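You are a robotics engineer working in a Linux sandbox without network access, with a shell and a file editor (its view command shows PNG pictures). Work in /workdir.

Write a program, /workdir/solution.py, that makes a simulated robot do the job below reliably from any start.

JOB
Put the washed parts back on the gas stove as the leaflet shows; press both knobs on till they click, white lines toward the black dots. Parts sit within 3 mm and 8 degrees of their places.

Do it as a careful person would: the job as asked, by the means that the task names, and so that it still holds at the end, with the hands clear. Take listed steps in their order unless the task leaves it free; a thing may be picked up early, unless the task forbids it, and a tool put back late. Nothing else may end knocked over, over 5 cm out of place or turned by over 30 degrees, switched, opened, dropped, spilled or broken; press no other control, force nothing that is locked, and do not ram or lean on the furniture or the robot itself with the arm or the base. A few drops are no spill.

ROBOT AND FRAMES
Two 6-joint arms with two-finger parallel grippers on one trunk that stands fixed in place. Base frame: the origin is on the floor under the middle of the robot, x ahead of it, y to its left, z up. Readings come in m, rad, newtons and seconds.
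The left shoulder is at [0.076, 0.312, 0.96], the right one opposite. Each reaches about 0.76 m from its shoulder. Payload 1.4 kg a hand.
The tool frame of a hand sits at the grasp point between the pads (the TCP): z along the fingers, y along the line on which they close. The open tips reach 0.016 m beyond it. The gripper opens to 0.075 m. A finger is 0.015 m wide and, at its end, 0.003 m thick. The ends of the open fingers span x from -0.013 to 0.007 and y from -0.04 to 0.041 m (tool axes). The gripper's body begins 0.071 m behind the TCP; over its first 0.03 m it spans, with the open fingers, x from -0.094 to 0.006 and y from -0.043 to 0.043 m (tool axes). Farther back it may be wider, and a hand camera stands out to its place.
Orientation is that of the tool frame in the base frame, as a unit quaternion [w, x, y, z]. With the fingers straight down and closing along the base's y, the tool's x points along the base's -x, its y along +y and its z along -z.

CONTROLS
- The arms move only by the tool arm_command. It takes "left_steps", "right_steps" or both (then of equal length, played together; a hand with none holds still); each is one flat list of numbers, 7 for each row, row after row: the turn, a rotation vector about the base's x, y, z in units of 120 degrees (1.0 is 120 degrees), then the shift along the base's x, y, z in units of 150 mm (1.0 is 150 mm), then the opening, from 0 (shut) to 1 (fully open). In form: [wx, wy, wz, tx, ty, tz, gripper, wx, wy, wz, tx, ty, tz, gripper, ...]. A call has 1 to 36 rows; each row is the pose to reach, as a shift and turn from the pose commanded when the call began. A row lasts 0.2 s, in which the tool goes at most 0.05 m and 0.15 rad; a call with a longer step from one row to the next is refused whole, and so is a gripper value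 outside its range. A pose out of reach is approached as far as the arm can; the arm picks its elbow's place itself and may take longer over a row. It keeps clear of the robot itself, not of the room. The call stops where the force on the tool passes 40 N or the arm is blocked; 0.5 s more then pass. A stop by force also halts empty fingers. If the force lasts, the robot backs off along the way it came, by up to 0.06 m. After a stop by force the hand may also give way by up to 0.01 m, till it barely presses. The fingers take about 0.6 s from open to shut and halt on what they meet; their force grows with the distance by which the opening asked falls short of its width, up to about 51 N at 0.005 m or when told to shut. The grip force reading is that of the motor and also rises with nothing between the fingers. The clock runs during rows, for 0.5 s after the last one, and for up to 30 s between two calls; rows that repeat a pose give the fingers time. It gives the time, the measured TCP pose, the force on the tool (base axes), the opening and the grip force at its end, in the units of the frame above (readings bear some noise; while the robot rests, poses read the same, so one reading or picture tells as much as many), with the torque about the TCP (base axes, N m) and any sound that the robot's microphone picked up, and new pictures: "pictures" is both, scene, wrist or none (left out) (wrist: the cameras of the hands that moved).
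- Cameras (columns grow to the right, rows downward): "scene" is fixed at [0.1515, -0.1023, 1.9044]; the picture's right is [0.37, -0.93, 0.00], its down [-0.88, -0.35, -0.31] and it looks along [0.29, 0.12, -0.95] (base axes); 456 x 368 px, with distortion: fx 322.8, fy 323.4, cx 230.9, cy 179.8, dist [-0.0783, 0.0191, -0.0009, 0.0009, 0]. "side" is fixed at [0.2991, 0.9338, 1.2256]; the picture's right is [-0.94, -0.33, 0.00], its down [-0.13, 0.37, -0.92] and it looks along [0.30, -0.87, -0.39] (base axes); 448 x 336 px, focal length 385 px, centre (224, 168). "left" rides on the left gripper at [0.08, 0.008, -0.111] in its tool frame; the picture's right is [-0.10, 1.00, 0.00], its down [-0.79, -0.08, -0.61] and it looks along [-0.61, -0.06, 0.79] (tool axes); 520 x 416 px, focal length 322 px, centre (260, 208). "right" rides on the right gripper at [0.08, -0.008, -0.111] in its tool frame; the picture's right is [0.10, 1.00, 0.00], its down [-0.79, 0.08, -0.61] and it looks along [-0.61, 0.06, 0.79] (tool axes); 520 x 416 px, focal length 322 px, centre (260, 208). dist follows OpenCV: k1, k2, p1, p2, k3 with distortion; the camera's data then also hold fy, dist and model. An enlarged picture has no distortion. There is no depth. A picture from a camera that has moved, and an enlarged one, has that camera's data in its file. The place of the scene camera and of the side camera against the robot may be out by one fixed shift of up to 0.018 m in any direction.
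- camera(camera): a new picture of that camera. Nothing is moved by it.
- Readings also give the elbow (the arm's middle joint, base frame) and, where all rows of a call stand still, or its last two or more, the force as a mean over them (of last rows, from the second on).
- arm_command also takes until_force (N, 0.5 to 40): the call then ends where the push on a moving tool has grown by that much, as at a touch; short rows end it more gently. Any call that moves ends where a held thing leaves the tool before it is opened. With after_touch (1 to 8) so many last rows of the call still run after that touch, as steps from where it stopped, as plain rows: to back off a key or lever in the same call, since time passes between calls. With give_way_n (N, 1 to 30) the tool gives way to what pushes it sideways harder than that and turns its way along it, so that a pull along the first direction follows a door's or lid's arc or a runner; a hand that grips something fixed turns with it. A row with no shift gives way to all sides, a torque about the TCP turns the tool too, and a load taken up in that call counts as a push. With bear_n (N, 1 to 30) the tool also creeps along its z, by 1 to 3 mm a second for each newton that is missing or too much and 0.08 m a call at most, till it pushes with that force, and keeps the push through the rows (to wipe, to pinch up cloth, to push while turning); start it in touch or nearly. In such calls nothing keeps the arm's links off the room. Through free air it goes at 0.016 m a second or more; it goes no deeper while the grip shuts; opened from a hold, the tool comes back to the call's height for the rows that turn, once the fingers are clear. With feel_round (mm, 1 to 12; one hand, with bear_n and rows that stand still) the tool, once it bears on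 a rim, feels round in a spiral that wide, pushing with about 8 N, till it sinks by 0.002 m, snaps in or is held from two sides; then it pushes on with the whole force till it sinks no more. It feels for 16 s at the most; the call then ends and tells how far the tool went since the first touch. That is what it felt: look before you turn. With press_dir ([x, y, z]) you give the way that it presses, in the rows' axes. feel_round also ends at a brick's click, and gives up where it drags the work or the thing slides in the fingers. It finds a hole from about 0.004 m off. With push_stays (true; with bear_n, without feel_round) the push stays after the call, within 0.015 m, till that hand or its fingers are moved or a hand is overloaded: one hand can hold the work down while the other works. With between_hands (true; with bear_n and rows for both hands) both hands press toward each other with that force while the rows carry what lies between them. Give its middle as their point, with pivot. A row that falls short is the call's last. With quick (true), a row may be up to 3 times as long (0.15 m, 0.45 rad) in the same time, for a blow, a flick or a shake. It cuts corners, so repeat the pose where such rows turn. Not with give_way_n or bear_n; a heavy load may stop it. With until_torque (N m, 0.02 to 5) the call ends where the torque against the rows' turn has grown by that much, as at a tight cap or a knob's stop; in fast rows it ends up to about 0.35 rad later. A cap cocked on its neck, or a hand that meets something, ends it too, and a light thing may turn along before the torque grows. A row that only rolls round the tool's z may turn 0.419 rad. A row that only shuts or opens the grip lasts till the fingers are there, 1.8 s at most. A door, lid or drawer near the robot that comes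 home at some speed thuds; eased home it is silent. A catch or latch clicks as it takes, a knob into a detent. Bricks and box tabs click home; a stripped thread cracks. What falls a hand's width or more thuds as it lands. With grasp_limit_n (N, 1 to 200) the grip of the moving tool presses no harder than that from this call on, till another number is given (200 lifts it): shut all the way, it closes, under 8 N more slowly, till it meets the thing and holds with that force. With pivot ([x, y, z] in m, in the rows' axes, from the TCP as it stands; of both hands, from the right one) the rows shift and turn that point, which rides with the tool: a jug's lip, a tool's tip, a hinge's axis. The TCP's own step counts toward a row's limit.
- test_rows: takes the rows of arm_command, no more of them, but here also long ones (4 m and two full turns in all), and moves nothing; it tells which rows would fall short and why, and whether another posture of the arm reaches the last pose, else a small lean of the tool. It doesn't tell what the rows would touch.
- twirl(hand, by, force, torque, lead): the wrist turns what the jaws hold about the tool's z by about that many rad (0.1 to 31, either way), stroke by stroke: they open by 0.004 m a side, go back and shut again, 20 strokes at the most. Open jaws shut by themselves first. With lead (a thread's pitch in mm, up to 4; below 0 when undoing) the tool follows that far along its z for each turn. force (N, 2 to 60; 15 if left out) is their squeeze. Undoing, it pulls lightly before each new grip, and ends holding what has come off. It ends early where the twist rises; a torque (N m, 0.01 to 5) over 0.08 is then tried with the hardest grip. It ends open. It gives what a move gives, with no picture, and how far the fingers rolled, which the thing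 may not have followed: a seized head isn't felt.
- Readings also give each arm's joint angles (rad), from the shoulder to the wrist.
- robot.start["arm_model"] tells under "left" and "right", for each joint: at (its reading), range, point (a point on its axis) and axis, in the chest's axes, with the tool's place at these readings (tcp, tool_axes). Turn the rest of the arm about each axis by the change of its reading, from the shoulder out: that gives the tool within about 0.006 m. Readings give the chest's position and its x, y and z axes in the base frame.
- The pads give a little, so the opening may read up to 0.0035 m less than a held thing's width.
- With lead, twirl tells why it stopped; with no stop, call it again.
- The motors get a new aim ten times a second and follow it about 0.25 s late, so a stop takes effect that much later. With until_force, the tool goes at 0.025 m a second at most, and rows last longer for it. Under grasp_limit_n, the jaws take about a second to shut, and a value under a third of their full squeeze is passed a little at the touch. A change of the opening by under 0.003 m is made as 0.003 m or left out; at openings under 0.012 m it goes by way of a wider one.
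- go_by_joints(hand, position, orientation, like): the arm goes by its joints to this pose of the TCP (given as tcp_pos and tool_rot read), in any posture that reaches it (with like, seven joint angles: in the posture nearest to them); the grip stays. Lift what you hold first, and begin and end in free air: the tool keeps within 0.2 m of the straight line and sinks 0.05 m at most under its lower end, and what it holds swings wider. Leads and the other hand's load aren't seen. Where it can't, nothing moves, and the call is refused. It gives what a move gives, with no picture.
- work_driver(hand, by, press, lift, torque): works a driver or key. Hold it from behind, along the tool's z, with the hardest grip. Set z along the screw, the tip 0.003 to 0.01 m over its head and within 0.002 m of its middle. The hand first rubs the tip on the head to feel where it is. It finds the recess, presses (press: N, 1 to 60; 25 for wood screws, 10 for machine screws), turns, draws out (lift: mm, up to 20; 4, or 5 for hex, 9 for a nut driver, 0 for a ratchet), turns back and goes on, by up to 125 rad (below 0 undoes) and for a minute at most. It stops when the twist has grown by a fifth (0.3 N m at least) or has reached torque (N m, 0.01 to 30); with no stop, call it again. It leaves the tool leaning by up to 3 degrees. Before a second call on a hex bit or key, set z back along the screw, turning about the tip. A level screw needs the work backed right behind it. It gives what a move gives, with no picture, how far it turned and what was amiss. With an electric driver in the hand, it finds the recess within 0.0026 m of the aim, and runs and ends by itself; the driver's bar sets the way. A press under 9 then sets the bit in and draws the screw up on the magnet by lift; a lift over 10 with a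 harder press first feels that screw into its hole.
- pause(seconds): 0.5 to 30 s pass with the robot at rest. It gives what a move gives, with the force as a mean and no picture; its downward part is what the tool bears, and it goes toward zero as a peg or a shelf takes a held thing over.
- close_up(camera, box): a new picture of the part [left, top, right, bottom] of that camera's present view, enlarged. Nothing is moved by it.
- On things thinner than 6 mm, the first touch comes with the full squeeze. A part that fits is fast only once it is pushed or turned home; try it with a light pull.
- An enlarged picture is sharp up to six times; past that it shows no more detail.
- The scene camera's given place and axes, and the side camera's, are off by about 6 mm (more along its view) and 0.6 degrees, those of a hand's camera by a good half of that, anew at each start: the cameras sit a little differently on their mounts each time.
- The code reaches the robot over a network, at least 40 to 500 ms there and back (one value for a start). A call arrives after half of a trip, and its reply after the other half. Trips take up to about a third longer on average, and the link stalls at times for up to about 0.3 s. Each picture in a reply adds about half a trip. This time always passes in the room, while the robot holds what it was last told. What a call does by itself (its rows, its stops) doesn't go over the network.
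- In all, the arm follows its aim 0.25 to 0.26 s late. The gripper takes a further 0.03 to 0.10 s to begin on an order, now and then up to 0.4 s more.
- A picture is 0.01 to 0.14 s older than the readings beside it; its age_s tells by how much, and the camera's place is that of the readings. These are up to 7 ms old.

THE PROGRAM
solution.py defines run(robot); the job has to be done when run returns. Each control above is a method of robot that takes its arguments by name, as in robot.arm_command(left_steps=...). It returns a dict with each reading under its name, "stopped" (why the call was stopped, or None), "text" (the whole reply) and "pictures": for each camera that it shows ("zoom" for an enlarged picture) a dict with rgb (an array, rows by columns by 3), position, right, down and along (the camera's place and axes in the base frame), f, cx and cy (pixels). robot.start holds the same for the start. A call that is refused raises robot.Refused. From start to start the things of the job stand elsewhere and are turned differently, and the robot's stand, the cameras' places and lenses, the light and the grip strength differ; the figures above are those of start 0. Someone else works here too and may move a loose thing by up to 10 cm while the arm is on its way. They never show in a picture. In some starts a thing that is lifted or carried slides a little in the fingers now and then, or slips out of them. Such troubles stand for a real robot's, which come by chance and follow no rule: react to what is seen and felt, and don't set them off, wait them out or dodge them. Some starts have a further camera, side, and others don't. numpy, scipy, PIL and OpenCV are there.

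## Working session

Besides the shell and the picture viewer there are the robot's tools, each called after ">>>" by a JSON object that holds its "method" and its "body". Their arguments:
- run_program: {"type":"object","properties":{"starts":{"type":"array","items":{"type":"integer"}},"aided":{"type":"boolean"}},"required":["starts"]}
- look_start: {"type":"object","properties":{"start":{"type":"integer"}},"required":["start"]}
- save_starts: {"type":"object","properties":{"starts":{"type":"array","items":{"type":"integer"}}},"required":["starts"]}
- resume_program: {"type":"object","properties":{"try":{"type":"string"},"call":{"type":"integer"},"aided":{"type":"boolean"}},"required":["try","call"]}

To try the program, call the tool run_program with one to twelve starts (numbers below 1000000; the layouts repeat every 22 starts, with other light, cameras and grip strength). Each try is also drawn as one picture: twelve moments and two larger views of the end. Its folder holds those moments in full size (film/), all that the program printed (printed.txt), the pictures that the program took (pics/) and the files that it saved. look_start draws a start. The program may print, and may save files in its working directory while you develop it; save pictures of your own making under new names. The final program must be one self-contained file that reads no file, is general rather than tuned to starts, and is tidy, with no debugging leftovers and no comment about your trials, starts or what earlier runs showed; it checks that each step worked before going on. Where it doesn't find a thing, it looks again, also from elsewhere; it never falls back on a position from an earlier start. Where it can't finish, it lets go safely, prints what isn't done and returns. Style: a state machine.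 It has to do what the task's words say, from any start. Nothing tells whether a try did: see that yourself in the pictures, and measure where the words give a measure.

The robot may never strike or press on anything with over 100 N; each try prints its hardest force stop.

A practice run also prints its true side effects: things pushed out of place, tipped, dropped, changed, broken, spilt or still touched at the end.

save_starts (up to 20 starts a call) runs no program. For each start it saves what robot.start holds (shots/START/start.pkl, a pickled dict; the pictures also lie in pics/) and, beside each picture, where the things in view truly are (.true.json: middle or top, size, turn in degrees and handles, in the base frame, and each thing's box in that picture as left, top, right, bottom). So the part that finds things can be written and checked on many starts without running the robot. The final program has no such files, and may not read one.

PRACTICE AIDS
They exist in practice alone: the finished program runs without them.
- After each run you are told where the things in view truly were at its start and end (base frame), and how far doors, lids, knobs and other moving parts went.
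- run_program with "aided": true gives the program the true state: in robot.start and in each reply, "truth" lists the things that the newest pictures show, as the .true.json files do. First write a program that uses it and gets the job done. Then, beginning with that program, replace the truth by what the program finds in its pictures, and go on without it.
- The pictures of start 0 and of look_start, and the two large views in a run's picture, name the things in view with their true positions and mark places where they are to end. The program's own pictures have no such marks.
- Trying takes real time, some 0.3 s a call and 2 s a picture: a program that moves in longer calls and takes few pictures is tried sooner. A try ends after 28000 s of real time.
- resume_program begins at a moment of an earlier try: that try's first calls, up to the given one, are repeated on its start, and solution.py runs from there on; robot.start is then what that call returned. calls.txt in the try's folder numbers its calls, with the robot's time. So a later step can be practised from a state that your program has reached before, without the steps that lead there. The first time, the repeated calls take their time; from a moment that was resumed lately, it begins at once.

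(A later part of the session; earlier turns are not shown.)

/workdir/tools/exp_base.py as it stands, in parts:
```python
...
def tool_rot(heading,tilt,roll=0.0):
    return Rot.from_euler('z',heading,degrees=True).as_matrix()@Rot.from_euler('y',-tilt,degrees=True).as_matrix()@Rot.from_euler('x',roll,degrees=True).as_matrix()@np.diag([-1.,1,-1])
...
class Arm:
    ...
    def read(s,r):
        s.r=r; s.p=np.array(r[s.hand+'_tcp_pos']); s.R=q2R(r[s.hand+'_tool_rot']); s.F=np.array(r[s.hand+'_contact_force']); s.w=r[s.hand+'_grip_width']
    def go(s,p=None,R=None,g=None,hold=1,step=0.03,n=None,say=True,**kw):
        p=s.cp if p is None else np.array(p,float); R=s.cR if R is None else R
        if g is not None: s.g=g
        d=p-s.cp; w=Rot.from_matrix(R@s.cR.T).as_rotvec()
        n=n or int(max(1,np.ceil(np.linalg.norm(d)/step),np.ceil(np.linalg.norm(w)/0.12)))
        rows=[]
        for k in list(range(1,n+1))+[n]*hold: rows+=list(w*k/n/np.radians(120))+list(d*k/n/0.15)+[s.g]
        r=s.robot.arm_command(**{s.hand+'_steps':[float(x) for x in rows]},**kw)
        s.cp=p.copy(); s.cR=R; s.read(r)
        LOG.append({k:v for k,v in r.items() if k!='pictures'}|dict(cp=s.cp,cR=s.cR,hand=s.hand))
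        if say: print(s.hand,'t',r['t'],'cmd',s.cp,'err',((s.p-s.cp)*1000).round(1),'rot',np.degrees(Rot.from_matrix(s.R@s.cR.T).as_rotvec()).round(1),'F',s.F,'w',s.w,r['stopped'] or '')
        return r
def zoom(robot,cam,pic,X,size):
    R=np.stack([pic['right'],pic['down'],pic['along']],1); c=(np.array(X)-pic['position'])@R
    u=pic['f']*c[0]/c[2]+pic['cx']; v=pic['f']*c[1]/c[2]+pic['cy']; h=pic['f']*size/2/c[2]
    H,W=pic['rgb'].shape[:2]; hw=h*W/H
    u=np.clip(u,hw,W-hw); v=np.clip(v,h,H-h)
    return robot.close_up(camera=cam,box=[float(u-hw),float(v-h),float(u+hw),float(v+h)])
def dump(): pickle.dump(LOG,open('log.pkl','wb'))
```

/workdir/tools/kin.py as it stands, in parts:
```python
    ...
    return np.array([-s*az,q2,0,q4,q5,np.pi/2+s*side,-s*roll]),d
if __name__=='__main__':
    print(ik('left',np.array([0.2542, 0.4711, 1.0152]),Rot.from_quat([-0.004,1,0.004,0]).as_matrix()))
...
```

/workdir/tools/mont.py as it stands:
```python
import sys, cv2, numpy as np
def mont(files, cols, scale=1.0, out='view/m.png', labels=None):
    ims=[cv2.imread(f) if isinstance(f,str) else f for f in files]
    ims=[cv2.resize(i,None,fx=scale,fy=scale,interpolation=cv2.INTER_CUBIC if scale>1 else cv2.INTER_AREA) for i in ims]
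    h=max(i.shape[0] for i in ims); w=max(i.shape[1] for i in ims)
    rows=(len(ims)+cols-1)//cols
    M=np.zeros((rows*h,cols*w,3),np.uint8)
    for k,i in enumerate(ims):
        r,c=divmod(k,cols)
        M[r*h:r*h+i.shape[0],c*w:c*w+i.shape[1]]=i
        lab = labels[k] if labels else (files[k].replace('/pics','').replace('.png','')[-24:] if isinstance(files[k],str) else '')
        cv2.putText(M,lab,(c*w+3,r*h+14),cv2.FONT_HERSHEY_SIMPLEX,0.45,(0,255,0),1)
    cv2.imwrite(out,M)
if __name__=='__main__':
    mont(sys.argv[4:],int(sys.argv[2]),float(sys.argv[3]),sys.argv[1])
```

```bash
cd /workdir; grep '^left t' runs/006_start0/printed.txt | sed -n 3,32p | cut -c1-120; ls runs/006_start0/pics | grep png; python3 tools/mont.py view/m.png 3 1.2 runs/006_start0/pics/{001_left,002_left,003_left,004_zoom,005_zoom,050_zoom}.png
```

```text
left t 7.0 cmd [0.59 0.06 0.87] err [-1.5  0.2  3.5] rot [ 0.1 -0.1  0.4] F [-1.6  0.   2.5] w 0.075 
left t 8.3 cmd [0.591 0.06  0.87 ] err [-2.6  0.   1.6] rot [ 0.2 -0.   0.4] F [-4.3  1.6  1. ] w 0.075 
left t 9.3 cmd [0.592 0.06  0.87 ] err [-1.4 -0.1  1.1] rot [ 0.2 -0.   0.4] F [-11.    3.6  -0.2] w 0.075 
left t 10.3 cmd [0.593 0.06  0.87 ] err [-0.3  0.5  1.3] rot [ 0.  -0.2  0.4] F [-6.2  3.1 -0.2] w 0.075 
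left t 11.3 cmd [0.594 0.06  0.87 ] err [-0.6 -0.2  0.7] rot [ 0.  -0.2  0.4] F [-7.6  2.5 -0.7] w 0.075 
left t 12.3 cmd [0.596 0.06  0.87 ] err [ 0.4 -0.9  1.1] rot [-0.  -0.5  0.4] F [-7.6  2.8 -0.6] w 0.075 
left t 13.3 cmd [0.598 0.06  0.87 ] err [ 0.7 -1.6  1.7] rot [-0.  -0.5  0.4] F [-8.2  3.  -0.5] w 0.075 
left t 14.3 cmd [0.597 0.06  0.87 ] err [ 0.2 -0.3 -0.6] rot [ 0.2 -0.1  0.4] F [-4.2  0.6 -0.8] w 0.075 
left t 15.3 cmd [0.596 0.06  0.87 ] err [-0.7  0.5 -2.3] rot [0.3 0.2 0.4] F [ 6.8 -2.5  0.3] w 0.075 
left t 16.2 cmd [0.595 0.06  0.87 ] err [-0.8  0.4 -2.7] rot [0.3 0.3 0.4] F [-3.3  1.8 -2.1] w 0.075 
left t 17.2 cmd [0.594 0.06  0.87 ] err [-0.8  0.  -1.7] rot [0.3 0.2 0.3] F [ 7.4 -3.6  0.1] w 0.075 
left t 18.2 cmd [0.592 0.06  0.87 ] err [-1.   0.7 -2.4] rot [0.3 0.3 0.3] F [ 9.4 -4.9 -0.7] w 0.075 
left t 19.2 cmd [0.59 0.06 0.87] err [-0.8  0.8 -2.3] rot [0.4 0.3 0.2] F [ 7.4 -1.6  0.1] w 0.075 
left t 20.2 cmd [0.586 0.06  0.87 ] err [ 0.1  1.1 -2.1] rot [0.4 0.4 0.1] F [ 9.5 -3.5 -0.8] w 0.075 
left t 21.2 cmd [0.59 0.06 0.87] err [ 0.9 -0.4  3. ] rot [-0.  -0.4  0.1] F [-6.3  2.9 -0.4] w 0.075 
left t 22.2 cmd [0.59  0.061 0.87 ] err [0.4 0.2 2. ] rot [ 0.1 -0.3  0.3] F [-0.2 -1.4  1.9] w 0.075 
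left t 23.2 cmd [0.59  0.062 0.87 ] err [-0.4 -0.8  1.1] rot [ 0.1 -0.   0.3] F [ 1.7 -0.6  1.7] w 0.075 
left t 24.2 cmd [0.59  0.063 0.87 ] err [-1.  -0.4 -0.6] rot [0.2 0.1 0.4] F [ 2.2 -1.9  0.1] w 0.075 
left t 25.2 cmd [0.59  0.064 0.87 ] err [-2.7  0.6 -2.6] rot [0.3 0.6 0.4] F [ 7.1 -4.2 -0.2] w 0.075 
left t 26.2 cmd [0.59  0.066 0.87 ] err [-1.8  0.5 -2.9] rot [0.3 0.6 0.4] F [ 2.3 -1.  -1.5] w 0.075 
left t 27.2 cmd [0.59  0.068 0.87 ] err [-2.2 -0.2 -2.1] rot [0.3 0.4 0.4] F [ 7.6 -3.8 -0.1] w 0.075 
left t 28.2 cmd [0.59  0.067 0.87 ] err [-2.1  0.3 -2.1] rot [0.3 0.4 0.4] F [-1.8  0.8 -1.3] w 0.075 
left t 29.1 cmd [0.59  0.066 0.87 ] err [0.  0.4 0.5] rot [ 0.2 -0.   0.3] F [-3.6  1.2  0. ] w 0.075 
left t 30.1 cmd [0.59  0.065 0.87 ] err [0.1 1.1 0.7] rot [ 0.2 -0.1  0.4] F [-5.8  3.5 -0.9] w 0.075 
left t 31.1 cmd [0.59  0.064 0.87 ] err [0.8 0.  0.8] rot [ 0.1 -0.1  0.3] F [-7.   3.2 -0.3] w 0.075 
left t 32.1 cmd [0.59  0.062 0.87 ] err [1.2 0.2 1.3] rot [ 0.  -0.3  0. ] F [-7.2  3.6 -0.3] w 0.075 
left t 33.1 cmd [0.59 0.06 0.87] err [ 1.8 -0.5  1.1] rot [-0.1 -0.4 -0.2] F [-5.2  3.2  0.8] w 0.075 
left t 34.1 cmd [0.59  0.056 0.87 ] err [ 0.  -0.4  1.5] rot [-0.1 -0.3 -0.3] F [-7.7  3.7 -0.4] w 0.075 
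left t 35.1 cmd [0.59 0.06 0.87] err [-0.5 -1.  -1. ] rot [ 0.1 -0.  -0. ] F [ 3.  -2.1  0. ] w 0.075 
left t 36.1 cmd [0.59  0.06  0.871] err [-0.6 -1.3 -1.7] rot [ 0.  -0.  -0.2] F [-0.9  0.2 -1.8] w 0.075 
000_left.png
000_right.png
000_scene.png
000_side.png
001_left.png
001_scene.png
002_left.png
002_scene.png
003_left.png
003_scene.png
004_zoom.png
005_zoom.png
055_left.png
056_left.png
056_scene.png
057_zoom.png[ WARN:0@0.103] global loadsave.cpp:275 findDecoder imread_('runs/006_start0/pics/050_zoom.png'): can't open/read file: check file path/integrity
Traceback (most recent call last):
  File "/workdir/tools/mont.py", line 15, in <module>
    mont(sys.argv[4:],int(sys.argv[2]),float(sys.argv[3]),sys.argv[1])
    ~~~~^^^^^^^^^^^^^^^^^^^^^^^^^^^^^^^^^^^^^^^^^^^^^^^^^^^^^^^^^^^^^^
  File "/workdir/tools/mont.py", line 4, in mont
    ims=[cv2.resize(i,None,fx=scale,fy=scale,interpolation=cv2.INTER_CUBIC if scale>1 else cv2.INTER_AREA) for i in ims]
         ~~~~~~~~~~^^^^^^^^^^^^^^^^^^^^^^^^^^^^^^^^^^^^^^^^^^^^^^^^^^^^^^^^^^^^^^^^^^^^^^^^^^^^^^^^^^^^^^^
cv2.error: OpenCV(4.12.0) /io/opencv/modules/imgproc/src/resize.cpp:4208: error: (-215:Assertion failed) !ssize.empty() in function 'resize'
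```

View /workdir/view/m.png

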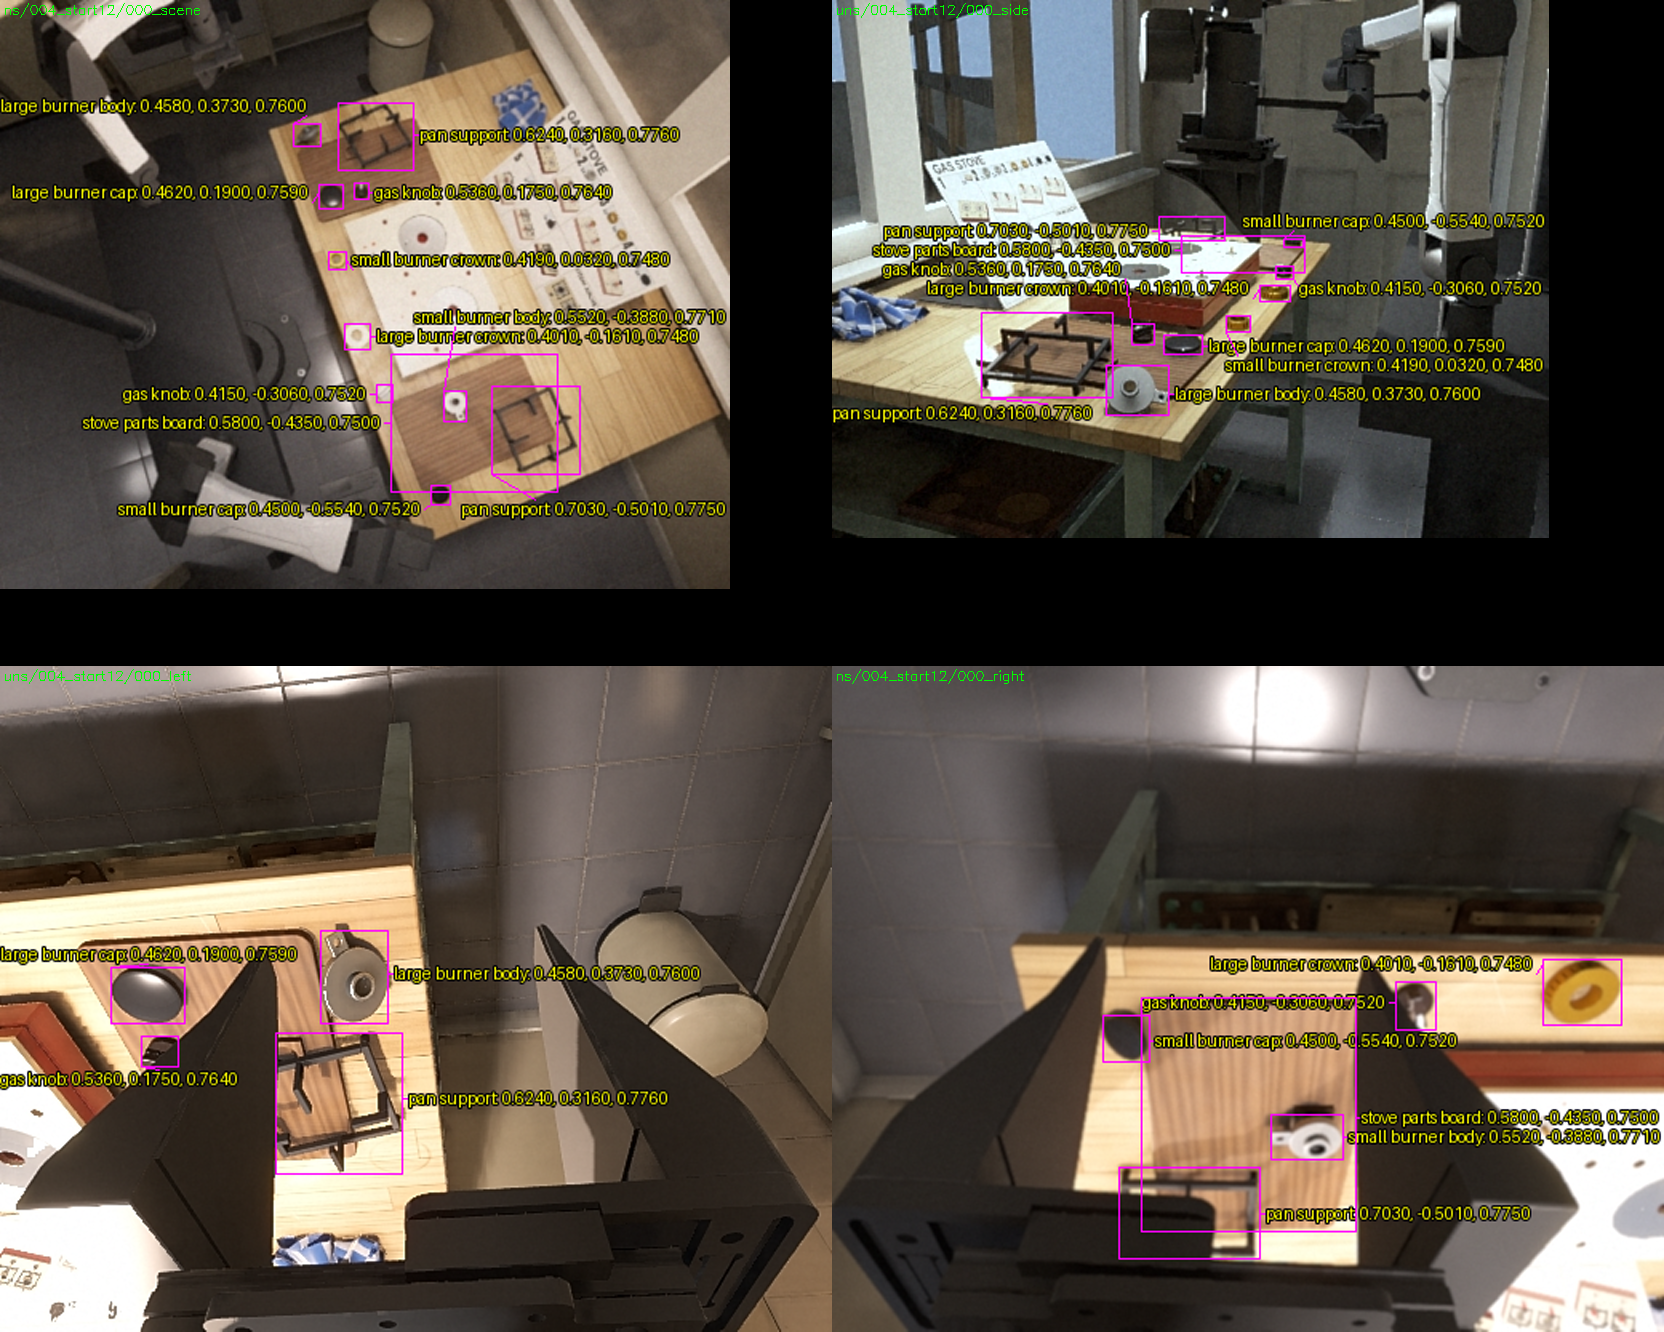

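```bash
cd /workdir; python3 tools/mont.py view/m.png 3 1.1 runs/006_start0/pics/{002_left,003_left,056_left,004_zoom,005_zoom,057_zoom}.png
```

```text
(no output)
```

View /workdir/view/m.png

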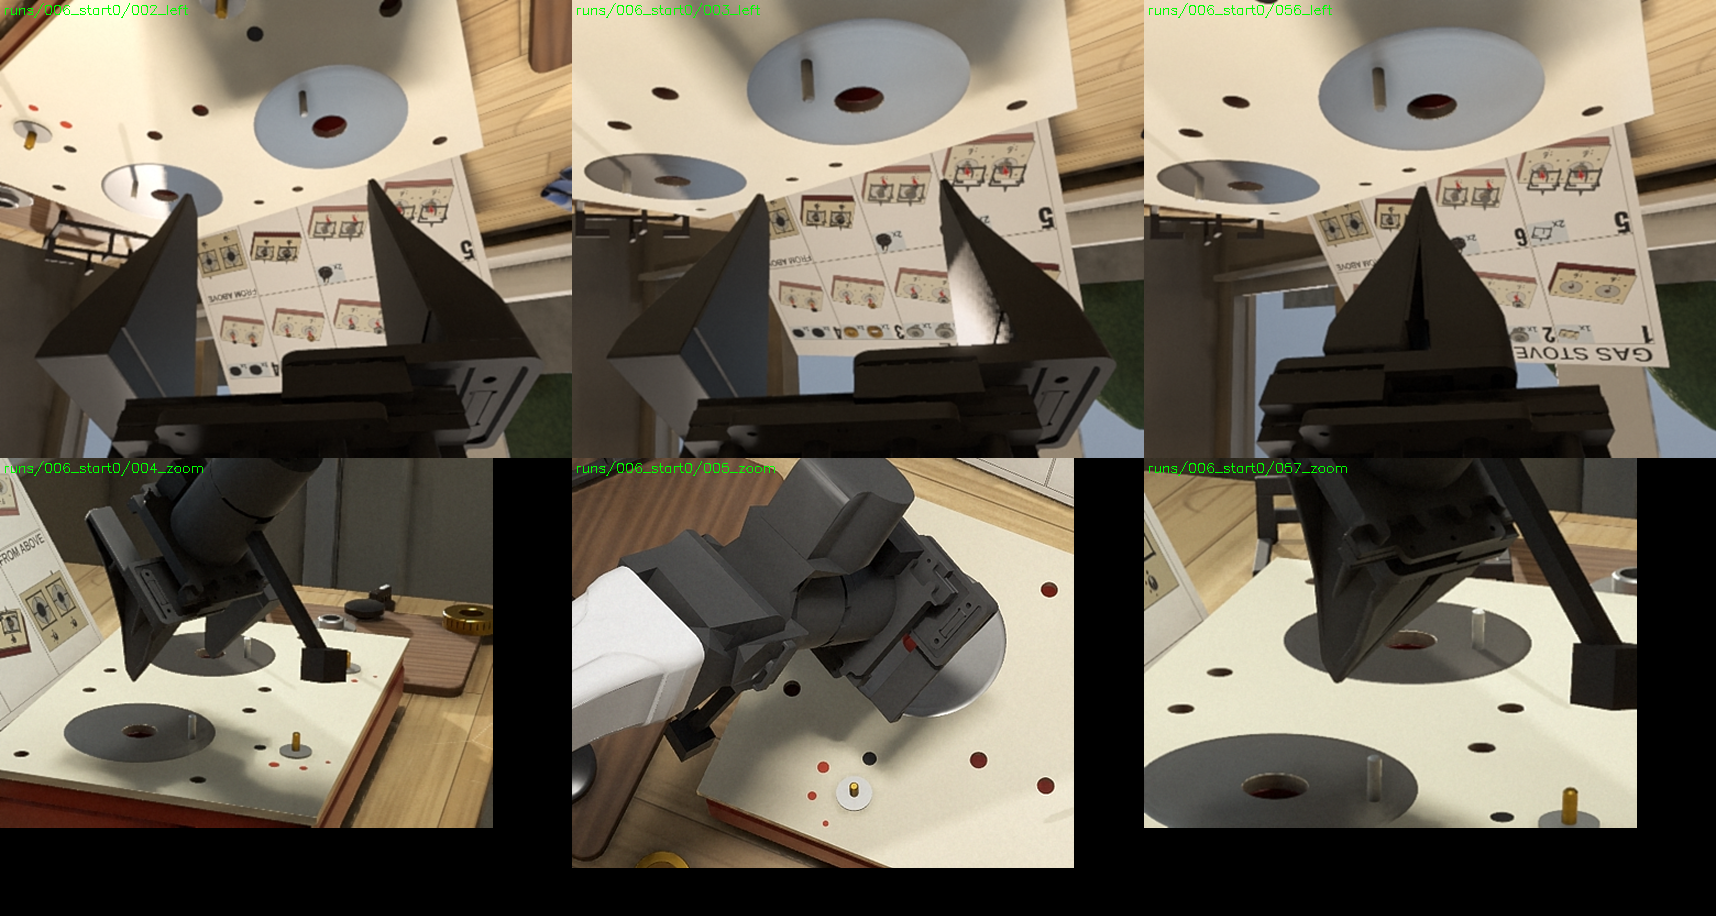

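```bash
cd /workdir
cat >> tools/exp_base.py <<'E'
CAM={'left':np.array([0.08,0.008,-0.111]),'right':np.array([0.08,-0.008,-0.111])}
def look(A,X,heading,tilt,dist,size=None,up=0.3,**kw):
    R=tool_rot(heading,tilt); s=1 if A.hand=='left' else -1
    d=np.array([-0.61,-0.06*s,0.79])-up*np.array([-0.79,-0.08*s,-0.61]); d/=np.linalg.norm(d)
    p=np.array(X)-R@(d*dist+CAM[A.hand])
    r=A.go(p,R,pictures='wrist',hold=2,**kw)
    if size: zoom(A.robot,A.hand,r['pictures'][A.hand],X,size)
    return r
E
cat tools/exp_base.py > solution.py; cat >> solution.py <<'E'
def run(robot):
    L=Arm(robot,'left'); Rr=Arm(robot,'right')
    for X,sz in (([0.519,0.428,0.76],0.11),([0.453,0.25,0.759],0.10),([0.559,0.298,0.764],0.07),([0.408,0.148,0.748],0.08)):
        for hd,t in ((0,-10),(-40,15),(30,35)):
            look(L,X,hd,t,0.24,sz,say=False)
    L.go([0.5,0.3,0.95],tool_rot(0,20))
    for hd,t in ((0,20),(-20,30),(30,30)): look(L,[0.727,0.363,0.775],hd,t,0.33,0.2,say=False,up=0.2)
    L.go([0.45,0.2,0.95],tool_rot(0,20))
    for X,hd,t,d in (([0.58,0.0,0.805],-20,0,0.36),([0.6,0.04,0.805],-40,15,0.28),([0.58,0.04,0.805],10,15,0.28),([0.55,-0.05,0.805],-70,15,0.3)):
        look(L,X,hd,t,d,0.18)
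    for X,hd,t,d in (([0.495,0.043,0.815],-20,0,0.2),([0.495,0.043,0.815],-80,20,0.2),([0.495,0.043,0.815],30,20,0.2),([0.6,0.043,0.81],-30,30,0.2)):
        look(L,X,hd,t,d,0.05 if X[0]<0.55 else 0.08)
    L.go([0.3,0.4,0.98],tool_rot(0,0))
    for X,sz in (([0.43,-0.464,0.76],0.10),([0.552,-0.339,0.771],0.10),([0.543,-0.462,0.759],0.08)):
        for hd,t in ((0,-10),(-40,15),(30,35)):
            look(Rr,X,hd,t,0.24,sz,say=False)
    Rr.go([0.45,-0.3,0.95],tool_rot(0,20))
    for X,hd,t,d in (([0.58,-0.1,0.805],20,0,0.36),([0.6,-0.14,0.805],40,15,0.28),([0.58,-0.14,0.805],-10,15,0.28),([0.55,-0.05,0.805],70,15,0.3)):
        look(Rr,X,hd,t,d,0.18)
    dump()
E
```

```text
(no output)
```

>>> {"method": "run_program", "body": {"starts": [0]}}

```text
start 0: the program ran to its end; ended at 111 s after 76 calls; force stops 0; side effects: none; picture: runs/007_start0/film.png
truly, at the start (base frame, m): large burner body middle [0.519, 0.428, 0.759], turned -44.0 degrees; large burner crown middle [0.43, -0.464, 0.76], turned 14.0 degrees; large burner cap middle [0.453, 0.25, 0.759], turned -91.0 degrees; pan support middle [0.727, 0.363, 0.775], turned 138.0 degrees; small burner body middle [0.552, -0.339, 0.771], turned 0.0 degrees; small burner crown middle [0.408, 0.148, 0.748], turned 69.0 degrees; small burner cap middle [0.543, -0.462, 0.759], turned -91.0 degrees; pan support middle [0.721, -0.421, 0.775], turned -72.0 degrees; gas knob middle [0.559, 0.298, 0.764], turned 149.0 degrees; gas knob middle [0.538, -0.529, 0.752], turned 161.0 degrees; stove parts board middle [0.58, -0.385, 0.75], turned -90.0 degrees
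truly, at the end (base frame, m): large burner body middle [0.519, 0.428, 0.759], turned -44.0 degrees; large burner crown middle [0.43, -0.464, 0.76], turned 14.0 degrees; large burner cap middle [0.453, 0.25, 0.759], turned -91.0 degrees; pan support middle [0.727, 0.363, 0.775], turned 138.0 degrees; small burner body middle [0.552, -0.339, 0.771], turned 0.0 degrees; small burner crown middle [0.408, 0.148, 0.748], turned 69.0 degrees; small burner cap middle [0.543, -0.462, 0.759], turned -91.0 degrees; pan support middle [0.721, -0.421, 0.775], turned -72.0 degrees; gas knob middle [0.559, 0.298, 0.764], turned 149.0 degrees; gas knob middle [0.538, -0.529, 0.752], turned 161.0 degrees; gas stove middle [0.6, -0.05, 0.784], turned -90.0 degrees; stove parts board middle [0.58, -0.385, 0.75], turned -90.0 degrees; stove leaflet middle [0.884, -0.094, 0.873], turned -93.0 degrees
left t 36.6 cmd [0.5  0.3  0.95] err [-99.7  10.6  42.4] rot [ 0.4 -5.5  2.2] F [-5.3  0.1 -2.9] w 0.075 
left t 45.6 cmd [0.45 0.2  0.95] err [-96.7  10.7  43.8] rot [ 0.2 -6.   1.8] F [ 1.3 -1.5  0.3] w 0.075 
left t 47.4 cmd [0.5357 0.0208 1.0299] err [-131.    80.2   13.5] rot [ -2.6 -13.3   9.3] F [-7.3  4.2 -5.5] w 0.075 
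left t 49.3 cmd [0.5564 0.0788 0.945 ] err [-133.4   79.5   13. ] rot [-8.4 -9.6  9.6] F [ 2.9 -1.   0.1] w 0.075 
left t 52.1 cmd [0.5222 0.0315 0.945 ] err [-131.3   78.1   10.7] rot [  1.6 -13.3   8.8] F [-3.6  3.6 -2. ] w 0.075 
left t 55.6 cmd [0.5282 0.0167 0.9611] err [-131.3   76.9   10.9] rot [-12.4  -4.5   9.3] F [-3.2  1.2 -2.5] w 0.075 
left t 58.4 cmd [0.5026 0.0391 0.8906] err [-132.1   76.2   13.6] rot [ -2.8 -13.3   8.6] F [-1.7  2.2  0.7] w 0.075 
left t 61.6 cmd [0.4908 0.0605 0.889 ] err [-131.7   77.7    9.6] rot [-12.9  -1.1   9.4] F [ 3.1 -1.1  0.4] w 0.075 
left t 66.0 cmd [0.48   0.0331 0.889 ] err [-131.6   77.4   10.9] rot [  5.3 -11.8   8.5] F [-1.8  4.2 -1.5] w 0.075 
left t 68.9 cmd [0.573  0.0573 0.8797] err [-131.3   79.5   10.9] rot [ -8.7 -10.    8.8] F [ 1.5 -1.6  1.9] w 0.075 
left t 72.9 cmd [0.3  0.4  0.98] err [-130.3   76.8    9.7] rot [  2.2 -13.2   9.2] F [-0.2 -3.1 -1.1] w 0.075 
right t 100.6 cmd [ 0.45 -0.3   0.95] err [-48.6 -26.1  -8.3] rot [ -1.2 -13.3   9.2] F [-0.9  0.2 -2.6] w 0.075 
right t 102.9 cmd [ 0.5357 -0.1208  1.0299] err [-56.2 -36.3 -13. ] rot [  6.2 -12.6   8.1] F [5.  1.7 3.2] w 0.075 
right t 104.8 cmd [ 0.5564 -0.1788  0.945 ] err [-53.1 -36.2 -14.6] rot [  8.4 -11.    7.6] F [5.9 0.7 0.1] w 0.075 
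right t 107.6 cmd [ 0.5222 -0.1315  0.945 ] err [-53.3 -34.2 -13.1] rot [ -3.  -14.1   8.3] F [-4.7 -2.1 -1. ] w 0.075 
right t 111.2 cmd [ 0.5282 -0.1167  0.9611] err [-53.9 -36.4 -13.2] rot [12.7 -5.8  7.4] F [-5.  -0.9 -1. ] w 0.075
```

```bash
cd /workdir; python3 tools/mont.py view/m.png 4 0.9 $(ls runs/007_start0/pics/*zoom.png | head -12)
```

```text
(no output)
```

View /workdir/view/m.png

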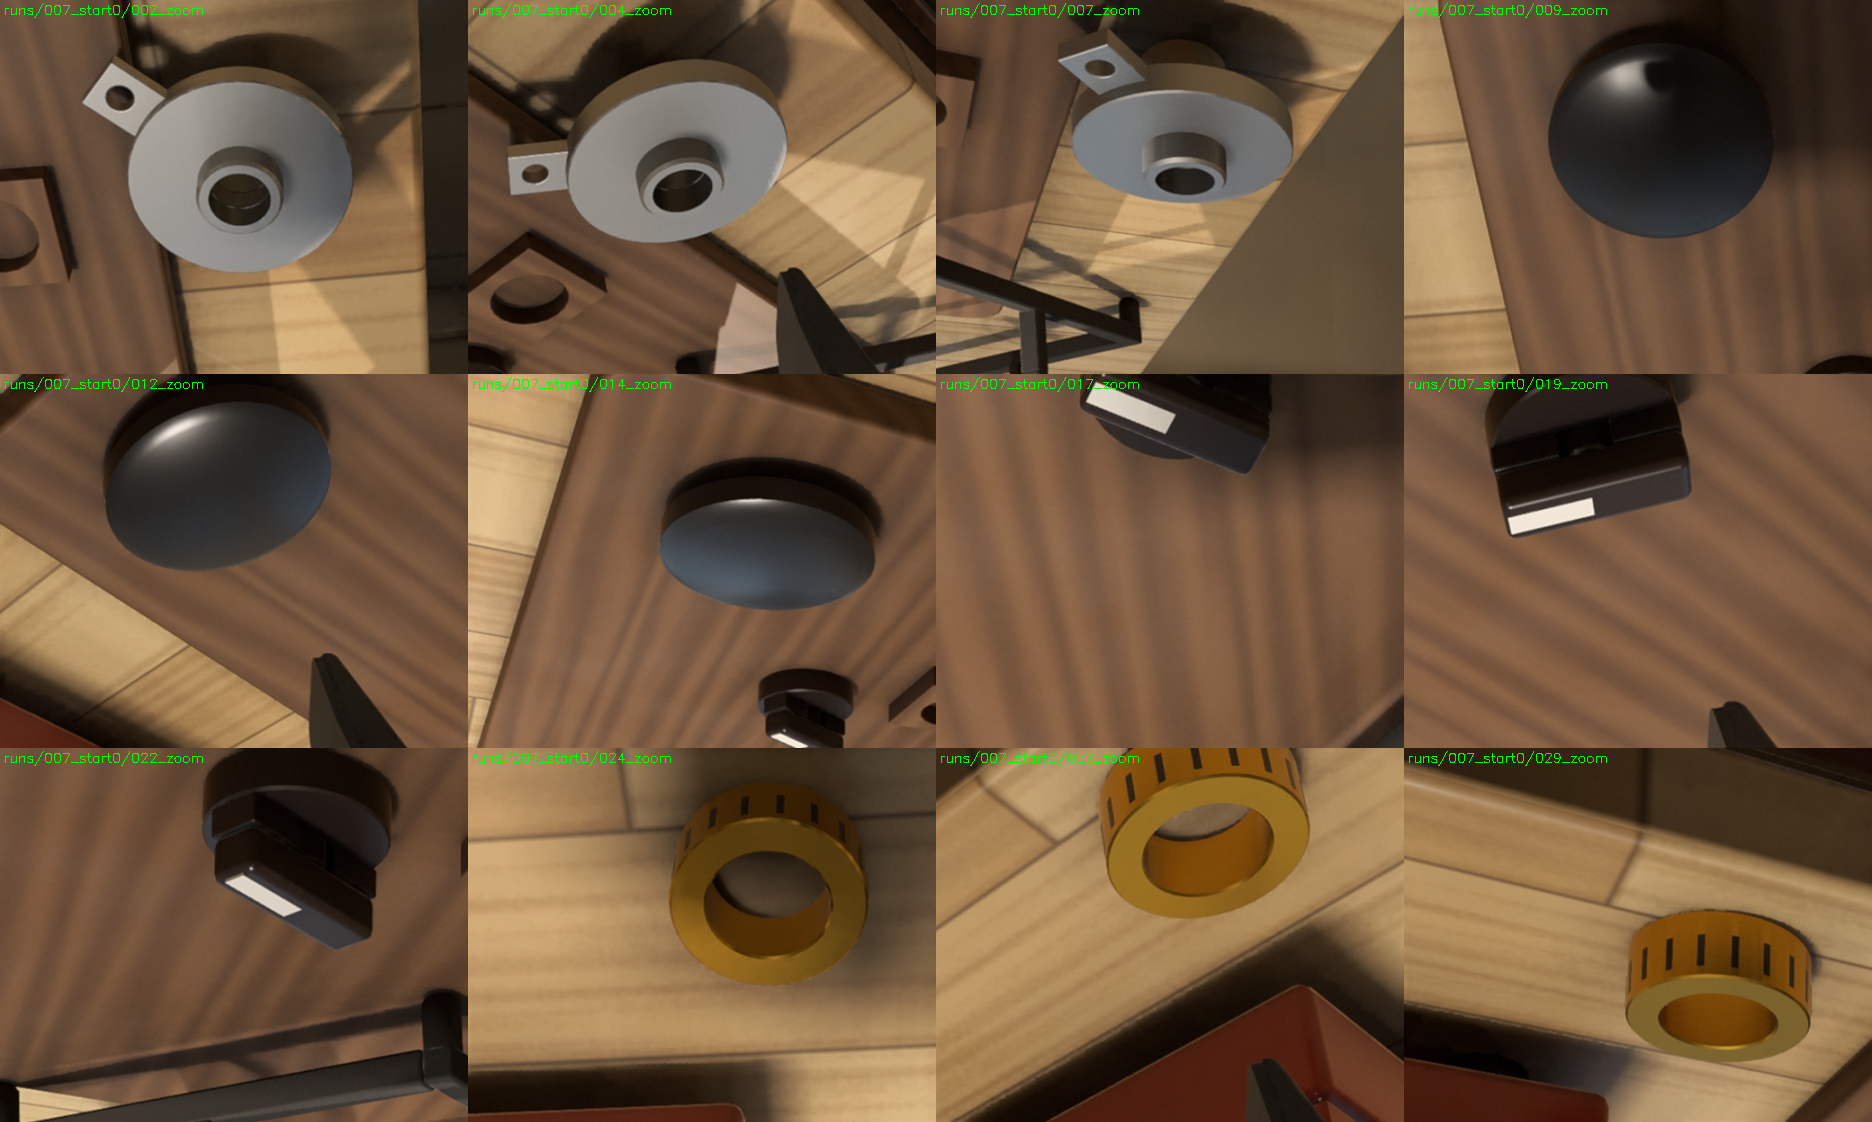

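```bash
cd /workdir; python3 - <<'E'
s=open('tools/exp_base.py').read()
k=open('tools/kin.py').read()
ik=k[k.index('def ik('):k.index("if __name__")]
s=s.replace("LOG=[]",ik+'''def ok(hand,p,R):
    q,d=ik(hand,np.array(p,float),R)
    return q is not None and 0.2<d<0.51 and abs(q[6])<2.03 and abs(q[4])<1.52 and q[1]<2.0
LOG=[]''')
s=s.replace("        if g is not None: s.g=g\n","        if g is not None: s.g=g\n        if not ok(s.hand,p,R): print('UNREACHABLE',s.hand,p); return None\n")
s=s.replace("        LOG.append(","        if r['stopped'] or np.linalg.norm(s.p-s.cp)>0.012: print('resync',s.p-s.cp,r['stopped']); s.cp=s.p.copy(); s.cR=s.R\n        LOG.append(")
s=s.replace("hand=s.hand))","hand=s.hand,n=s.robot.n))")
s=s.replace("    r=A.go(p,R,pictures='wrist',hold=2,**kw)\n","    r=A.go(p,R,pictures='wrist',hold=2,**kw)\n    if r is None: return\n")
s=s.replace("s.robot.n","len(LOG)")
s+='''
def tiles(robot,k=3.0):
    pic=robot.start['pictures']['scene']; H,W=pic['rgb'].shape[:2]
    R=np.stack([pic['right'],pic['down'],pic['along']],1)
    G=np.array([[x,y,0.76] for x in np.arange(0.36,0.84,0.04) for y in np.arange(-0.68,0.57,0.04)])
    c=(G-pic['position'])@R; uv=c[:,:2]/c[:,2:]*pic['f']+[pic['cx'],pic['cy']]
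    uv=uv[(uv[:,0]>0)&(uv[:,0]<W)&(uv[:,1]>0)&(uv[:,1]<H)]
    k=1000/pic['f']*c[:,2].mean()/1.2
    hw,hh=W/k/2,H/k/2; n=0
    C=np.array([[u,v] for u in np.linspace(hw,W-hw,40) for v in np.linspace(hh,H-hh,32)])
    cov=(abs(C[:,None,0]-uv[None,:,0])<hw-4)&(abs(C[:,None,1]-uv[None,:,1])<hh-4)
    left=cov.any(0); wt=1/np.maximum(cov.sum(0),1)
    while left.any():
        i=np.argmax(cov[:,left]@wt[left]**2); left&=~cov[i]; n+=1
        robot.close_up(camera='scene',box=[float(x) for x in (C[i,0]-hw,C[i,1]-hh,C[i,0]+hw,C[i,1]+hh)])
    print('tiles',n,k)
def park(L,Rr):
    L.go([0.2,0.48,1.0],tool_rot(30,0),say=False); Rr.go([0.2,-0.48,1.0],tool_rot(-30,0),say=False)
    L.go([0.1,0.52,1.0],tool_rot(70,0),say=False); Rr.go([0.1,-0.52,1.0],tool_rot(-70,0),say=False)
'''
open('tools/exp_base.py','w').write(s)
E
cat tools/exp_base.py > solution.py; cat >> solution.py <<'E'
import time
def run(robot):
    t0=time.time()
    L=Arm(robot,'left'); Rr=Arm(robot,'right')
    park(L,Rr); robot.camera(camera='scene'); tiles(robot)
    print('real',time.time()-t0)
    for A,s in ((L,1),(Rr,-1)):
        A.go([0.3,0.4*s,1.0],tool_rot(0,0),say=False)
        r=A.go([0.45,-0.05+0.14*s,0.98],tool_rot(-20*s,15),pictures='both',say=False)
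        y0=[t for t in r['truth'] if t['name']=='gas stove'][0]['centre'][1]
        yb=y0+0.093*s
        for p,hd,t in (((0.5,yb,0.95),-25,22),((0.54,yb+0.03*s,0.92),5,33),((0.52,yb,0.92),-60,33),((0.48,yb,0.88),-30,15),((0.6,yb,0.87),-30,42),((0.46,y0,0.90),-80,30),((0.55,yb+0.08*s,0.9),-100,30),((0.46,yb,0.9),10,20),((0.58,yb,0.88),-50,44),((0.5,yb,0.95),-25,22)):
            A.go(p,tool_rot(hd*s,t),pictures='wrist',hold=2,say=False)
        A.go([0.3,0.4*s,1.0],tool_rot(0,0),say=False)
    print('real',time.time()-t0)
    dump()
E
```

```text
(no output)
```

>>> {"method": "run_program", "body": {"starts": [0,8,12,2], "aided": true}}

```text
start 0: the program ran to its end; ended at 73 s after 37 calls; force stops 0; side effects: none; picture: runs/008_start0/film.png
truly, at the start (base frame, m): large burner body middle [0.519, 0.428, 0.759], turned -44.0 degrees; large burner crown middle [0.43, -0.464, 0.76], turned 14.0 degrees; large burner cap middle [0.453, 0.25, 0.759], turned -91.0 degrees; pan support middle [0.727, 0.363, 0.775], turned 138.0 degrees; small burner body middle [0.552, -0.339, 0.771], turned 0.0 degrees; small burner crown middle [0.408, 0.148, 0.748], turned 69.0 degrees; small burner cap middle [0.543, -0.462, 0.759], turned -91.0 degrees; pan support middle [0.721, -0.421, 0.775], turned -72.0 degrees; gas knob middle [0.559, 0.298, 0.764], turned 149.0 degrees; gas knob middle [0.538, -0.529, 0.752], turned 161.0 degrees; stove parts board middle [0.58, -0.385, 0.75], turned -90.0 degrees
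truly, at the end (base frame, m): large burner body middle [0.519, 0.428, 0.759], turned -44.0 degrees; large burner crown middle [0.43, -0.464, 0.76], turned 14.0 degrees; large burner cap middle [0.453, 0.25, 0.759], turned -91.0 degrees; pan support middle [0.727, 0.363, 0.775], turned 138.0 degrees; small burner body middle [0.552, -0.339, 0.771], turned 0.0 degrees; small burner crown middle [0.408, 0.148, 0.748], turned 69.0 degrees; small burner cap middle [0.543, -0.462, 0.759], turned -91.0 degrees; pan support middle [0.721, -0.421, 0.775], turned -72.0 degrees; gas knob middle [0.559, 0.298, 0.764], turned 149.0 degrees; gas knob middle [0.538, -0.529, 0.752], turned 161.0 degrees; stove parts board middle [0.58, -0.385, 0.75], turned -90.0 degrees; burner parts board middle [0.569, 0.298, 0.75], turned -91.0 degrees
tiles 8 3.140131040892194
real 19.840320110321045
UNREACHABLE left [0.55  0.123 0.9  ]
UNREACHABLE right [ 0.55  -0.223  0.9  ]
real 139.0899953842163

start 8: the program ran to its end; ended at 79 s after 36 calls; force stops 0; side effects: none; picture: runs/008_start8/film.png
truly, at the start (base frame, m): large burner body middle [0.547, 0.417, 0.759], turned -74.0 degrees; large burner crown middle [0.436, -0.347, 0.76], turned 106.0 degrees; large burner cap middle [0.463, 0.299, 0.759], turned 98.0 degrees; pan support middle [0.714, 0.309, 0.775], turned 20.0 degrees; small burner body middle [0.552, -0.338, 0.771], turned 0.0 degrees; small burner crown middle [0.38, 0.305, 0.748], turned -83.0 degrees; small burner cap middle [0.438, -0.485, 0.759], turned -45.0 degrees; pan support middle [0.748, -0.427, 0.775], turned -21.0 degrees; gas knob middle [0.532, 0.285, 0.764], turned 167.0 degrees; gas knob middle [0.535, -0.516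, 0.752], turned -89.0 degrees; stove parts board middle [0.58, -0.385, 0.75], turned -90.0 degrees; burner parts board middle [0.568, 0.28, 0.75], turned -94.0 degrees
truly, at the end (base frame, m): large burner body middle [0.547, 0.417, 0.759], turned -74.0 degrees; large burner crown middle [0.436, -0.347, 0.76], turned 106.0 degrees; large burner cap middle [0.463, 0.299, 0.759], turned 98.0 degrees; pan support middle [0.714, 0.309, 0.775], turned 20.0 degrees; small burner body middle [0.552, -0.338, 0.771], turned 0.0 degrees; small burner crown middle [0.38, 0.305, 0.748], turned -83.0 degrees; small burner cap middle [0.438, -0.485, 0.759], turned -45.0 degrees; pan support middle [0.748, -0.427, 0.775], turned -21.0 degrees; gas knob middle [0.532, 0.285, 0.764], turned 167.0 degrees; gas knob middle [0.535, -0.516, 0.752], turned -89.0 degrees; stove parts board middle [0.58, -0.385, 0.75], turned -90.0 degrees; burner parts board middle [0.568, 0.28, 0.75], turned -94.0 degrees
tiles 7 3.3711267845003396
real 20.71931481361389
UNREACHABLE left [0.55  0.123 0.9  ]
UNREACHABLE right [ 0.55  -0.223  0.9  ]
real 153.9734115600586

start 12: the program ran to its end; ended at 92 s after 34 calls; force stops 0; side effects: none; picture: runs/008_start12/film.png
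truly, at the start (base frame, m): large burner body middle [0.458, 0.373, 0.76], turned -88.0 degrees; large burner crown middle [0.401, -0.161, 0.748], turned 52.0 degrees; large burner cap middle [0.462, 0.19, 0.759], turned -92.0 degrees; pan support middle [0.624, 0.316, 0.776], turned 7.0 degrees; small burner body middle [0.552, -0.388, 0.771], turned 0.0 degrees; small burner crown middle [0.419, 0.032, 0.748], turned -3.0 degrees; small burner cap middle [0.45, -0.554, 0.752], turned 172.0 degrees; pan support middle [0.703, -0.501, 0.775], turned -179.0 degrees; gas knob middle [0.536, 0.175, 0.764], turned -22.0 degrees; gas knob middle [0.415, -0.306, 0.752], turned -71.0 degrees; stove parts board middle [0.58, -0.435, 0.75], turned -90.0 degrees
truly, at the end (base frame, m): large burner body middle [0.458, 0.373, 0.76], turned -88.0 degrees; large burner crown middle [0.401, -0.161, 0.748], turned 52.0 degrees; large burner cap middle [0.462, 0.19, 0.759], turned -92.0 degrees; pan support middle [0.624, 0.316, 0.776], turned 7.0 degrees; small burner body middle [0.552, -0.388, 0.771], turned 0.0 degrees; small burner crown middle [0.419, 0.032, 0.748], turned -3.0 degrees; small burner cap middle [0.45, -0.554, 0.752], turned 172.0 degrees; pan support middle [0.703, -0.501, 0.775], turned -179.0 degrees; gas knob middle [0.536, 0.175, 0.764], turned -22.0 degrees; gas knob middle [0.415, -0.306, 0.752], turned -71.0 degrees; stove parts board middle [0.58, -0.435, 0.75], turned -90.0 degrees; burner parts board middle [0.578, 0.235, 0.75], turned -92.0 degrees
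tiles 7 3.2360302731161568
real 27.93688440322876
UNREACHABLE left [ 0.5   -0.007  0.95 ]
UNREACHABLE left [0.55  0.073 0.9  ]
UNREACHABLE left [ 0.5   -0.007  0.95 ]
UNREACHABLE right [ 0.55  -0.273  0.9  ]
real 163.20025777816772

start 2: the program ran to its end; ended at 66 s after 29 calls; force stops 0; side effects: none; picture: runs/008_start2/film.png
truly, at the start (base frame, m): large burner body middle [0.547, 0.239, 0.771], turned 0.0 degrees; large burner crown middle [0.4, -0.489, 0.756], turned -179.0 degrees; large burner cap middle [0.461, 0.143, 0.759], turned -90.0 degrees; pan support middle [0.715, 0.258, 0.775], turned -60.0 degrees; small burner body middle [0.552, -0.439, 0.771], turned 0.0 degrees; small burner crown middle [0.414, 0.296, 0.757], turned 30.0 degrees; small burner cap middle [0.407, -0.566, 0.755], turned -66.0 degrees; pan support middle [0.726, -0.513, 0.775], turned 119.0 degrees; gas knob middle [0.536, 0.131, 0.764], turned -20.0 degrees; gas knob middle [0.512, -0.601, 0.759], turned -20.0 degrees; burner parts board middle [0.576, 0.193, 0.75], turned -90.0 degrees; stove parts board middle [0.58, -0.485, 0.75], turned -90.0 degrees
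truly, at the end (base frame, m): large burner body middle [0.547, 0.239, 0.771], turned 0.0 degrees; large burner crown middle [0.4, -0.489, 0.756], turned -179.0 degrees; large burner cap middle [0.461, 0.143, 0.759], turned -90.0 degrees; pan support middle [0.715, 0.258, 0.775], turned -60.0 degrees; small burner body middle [0.552, -0.439, 0.771], turned 0.0 degrees; small burner crown middle [0.414, 0.296, 0.757], turned 30.0 degrees; small burner cap middle [0.407, -0.566, 0.755], turned -66.0 degrees; pan support middle [0.726, -0.513, 0.775], turned 119.0 degrees; gas knob middle [0.536, 0.131, 0.764], turned -20.0 degrees; gas knob middle [0.512, -0.601, 0.759], turned -20.0 degrees; stove parts board middle [0.58, -0.485, 0.75], turned -90.0 degrees; burner parts board middle [0.576, 0.193, 0.75], turned -90.0 degrees; gas stove middle [0.6, -0.15, 0.784], turned -90.0 degrees
truly, parts that move: brown carton left bottom flap turns from 90 (shut) to 0 (open) degrees: 0 at the start, 0 to 0 on the way, 0 at the end; brown carton front bottom flap turns from 90 (shut) to 0 (open) degrees: 0 at the start, 0 to 0 on the way, 0 at the end; brown carton left wall turns from 90 (shut) to 0 (open) degrees: 2 at the start, 2 to 2 on the way, 2 at the end; brown carton back bottom flap turns from 90 (shut) to 0 (open) degrees: 0 at the start, 0 to 0 on the way, 0 at the end; brown carton right bottom flap turns from 90 (shut) to 0 (open) degrees: -0 at the start, -0 to -0 on the way, -0 at the end
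tiles 8 3.660059213744192
real 28.22506093978882
UNREACHABLE left [ 0.5   -0.057  0.95 ]
UNREACHABLE left [ 0.54  -0.027  0.92 ]
UNREACHABLE left [ 0.52  -0.057  0.92 ]
UNREACHABLE left [ 0.48  -0.057  0.88 ]
UNREACHABLE left [ 0.6   -0.057  0.87 ]
UNREACHABLE left [ 0.46 -0.15  0.9 ]
UNREACHABLE left [0.55  0.023 0.9  ]
UNREACHABLE left [ 0.46  -0.057  0.9  ]
UNREACHABLE left [ 0.5   -0.057  0.95 ]
UNREACHABLE right [ 0.55  -0.323  0.9  ]
real 126.35480213165283
```

```bash
cd /workdir
ls runs/008_start12/pics/*.png | wc -l; python3 tools/mont.py view/m.png 4 1 $(ls runs/008_start12/pics/*zoom.png | head -7) $(ls runs/008_start8/pics/*zoom.png | head -5)
```

```text
32
```

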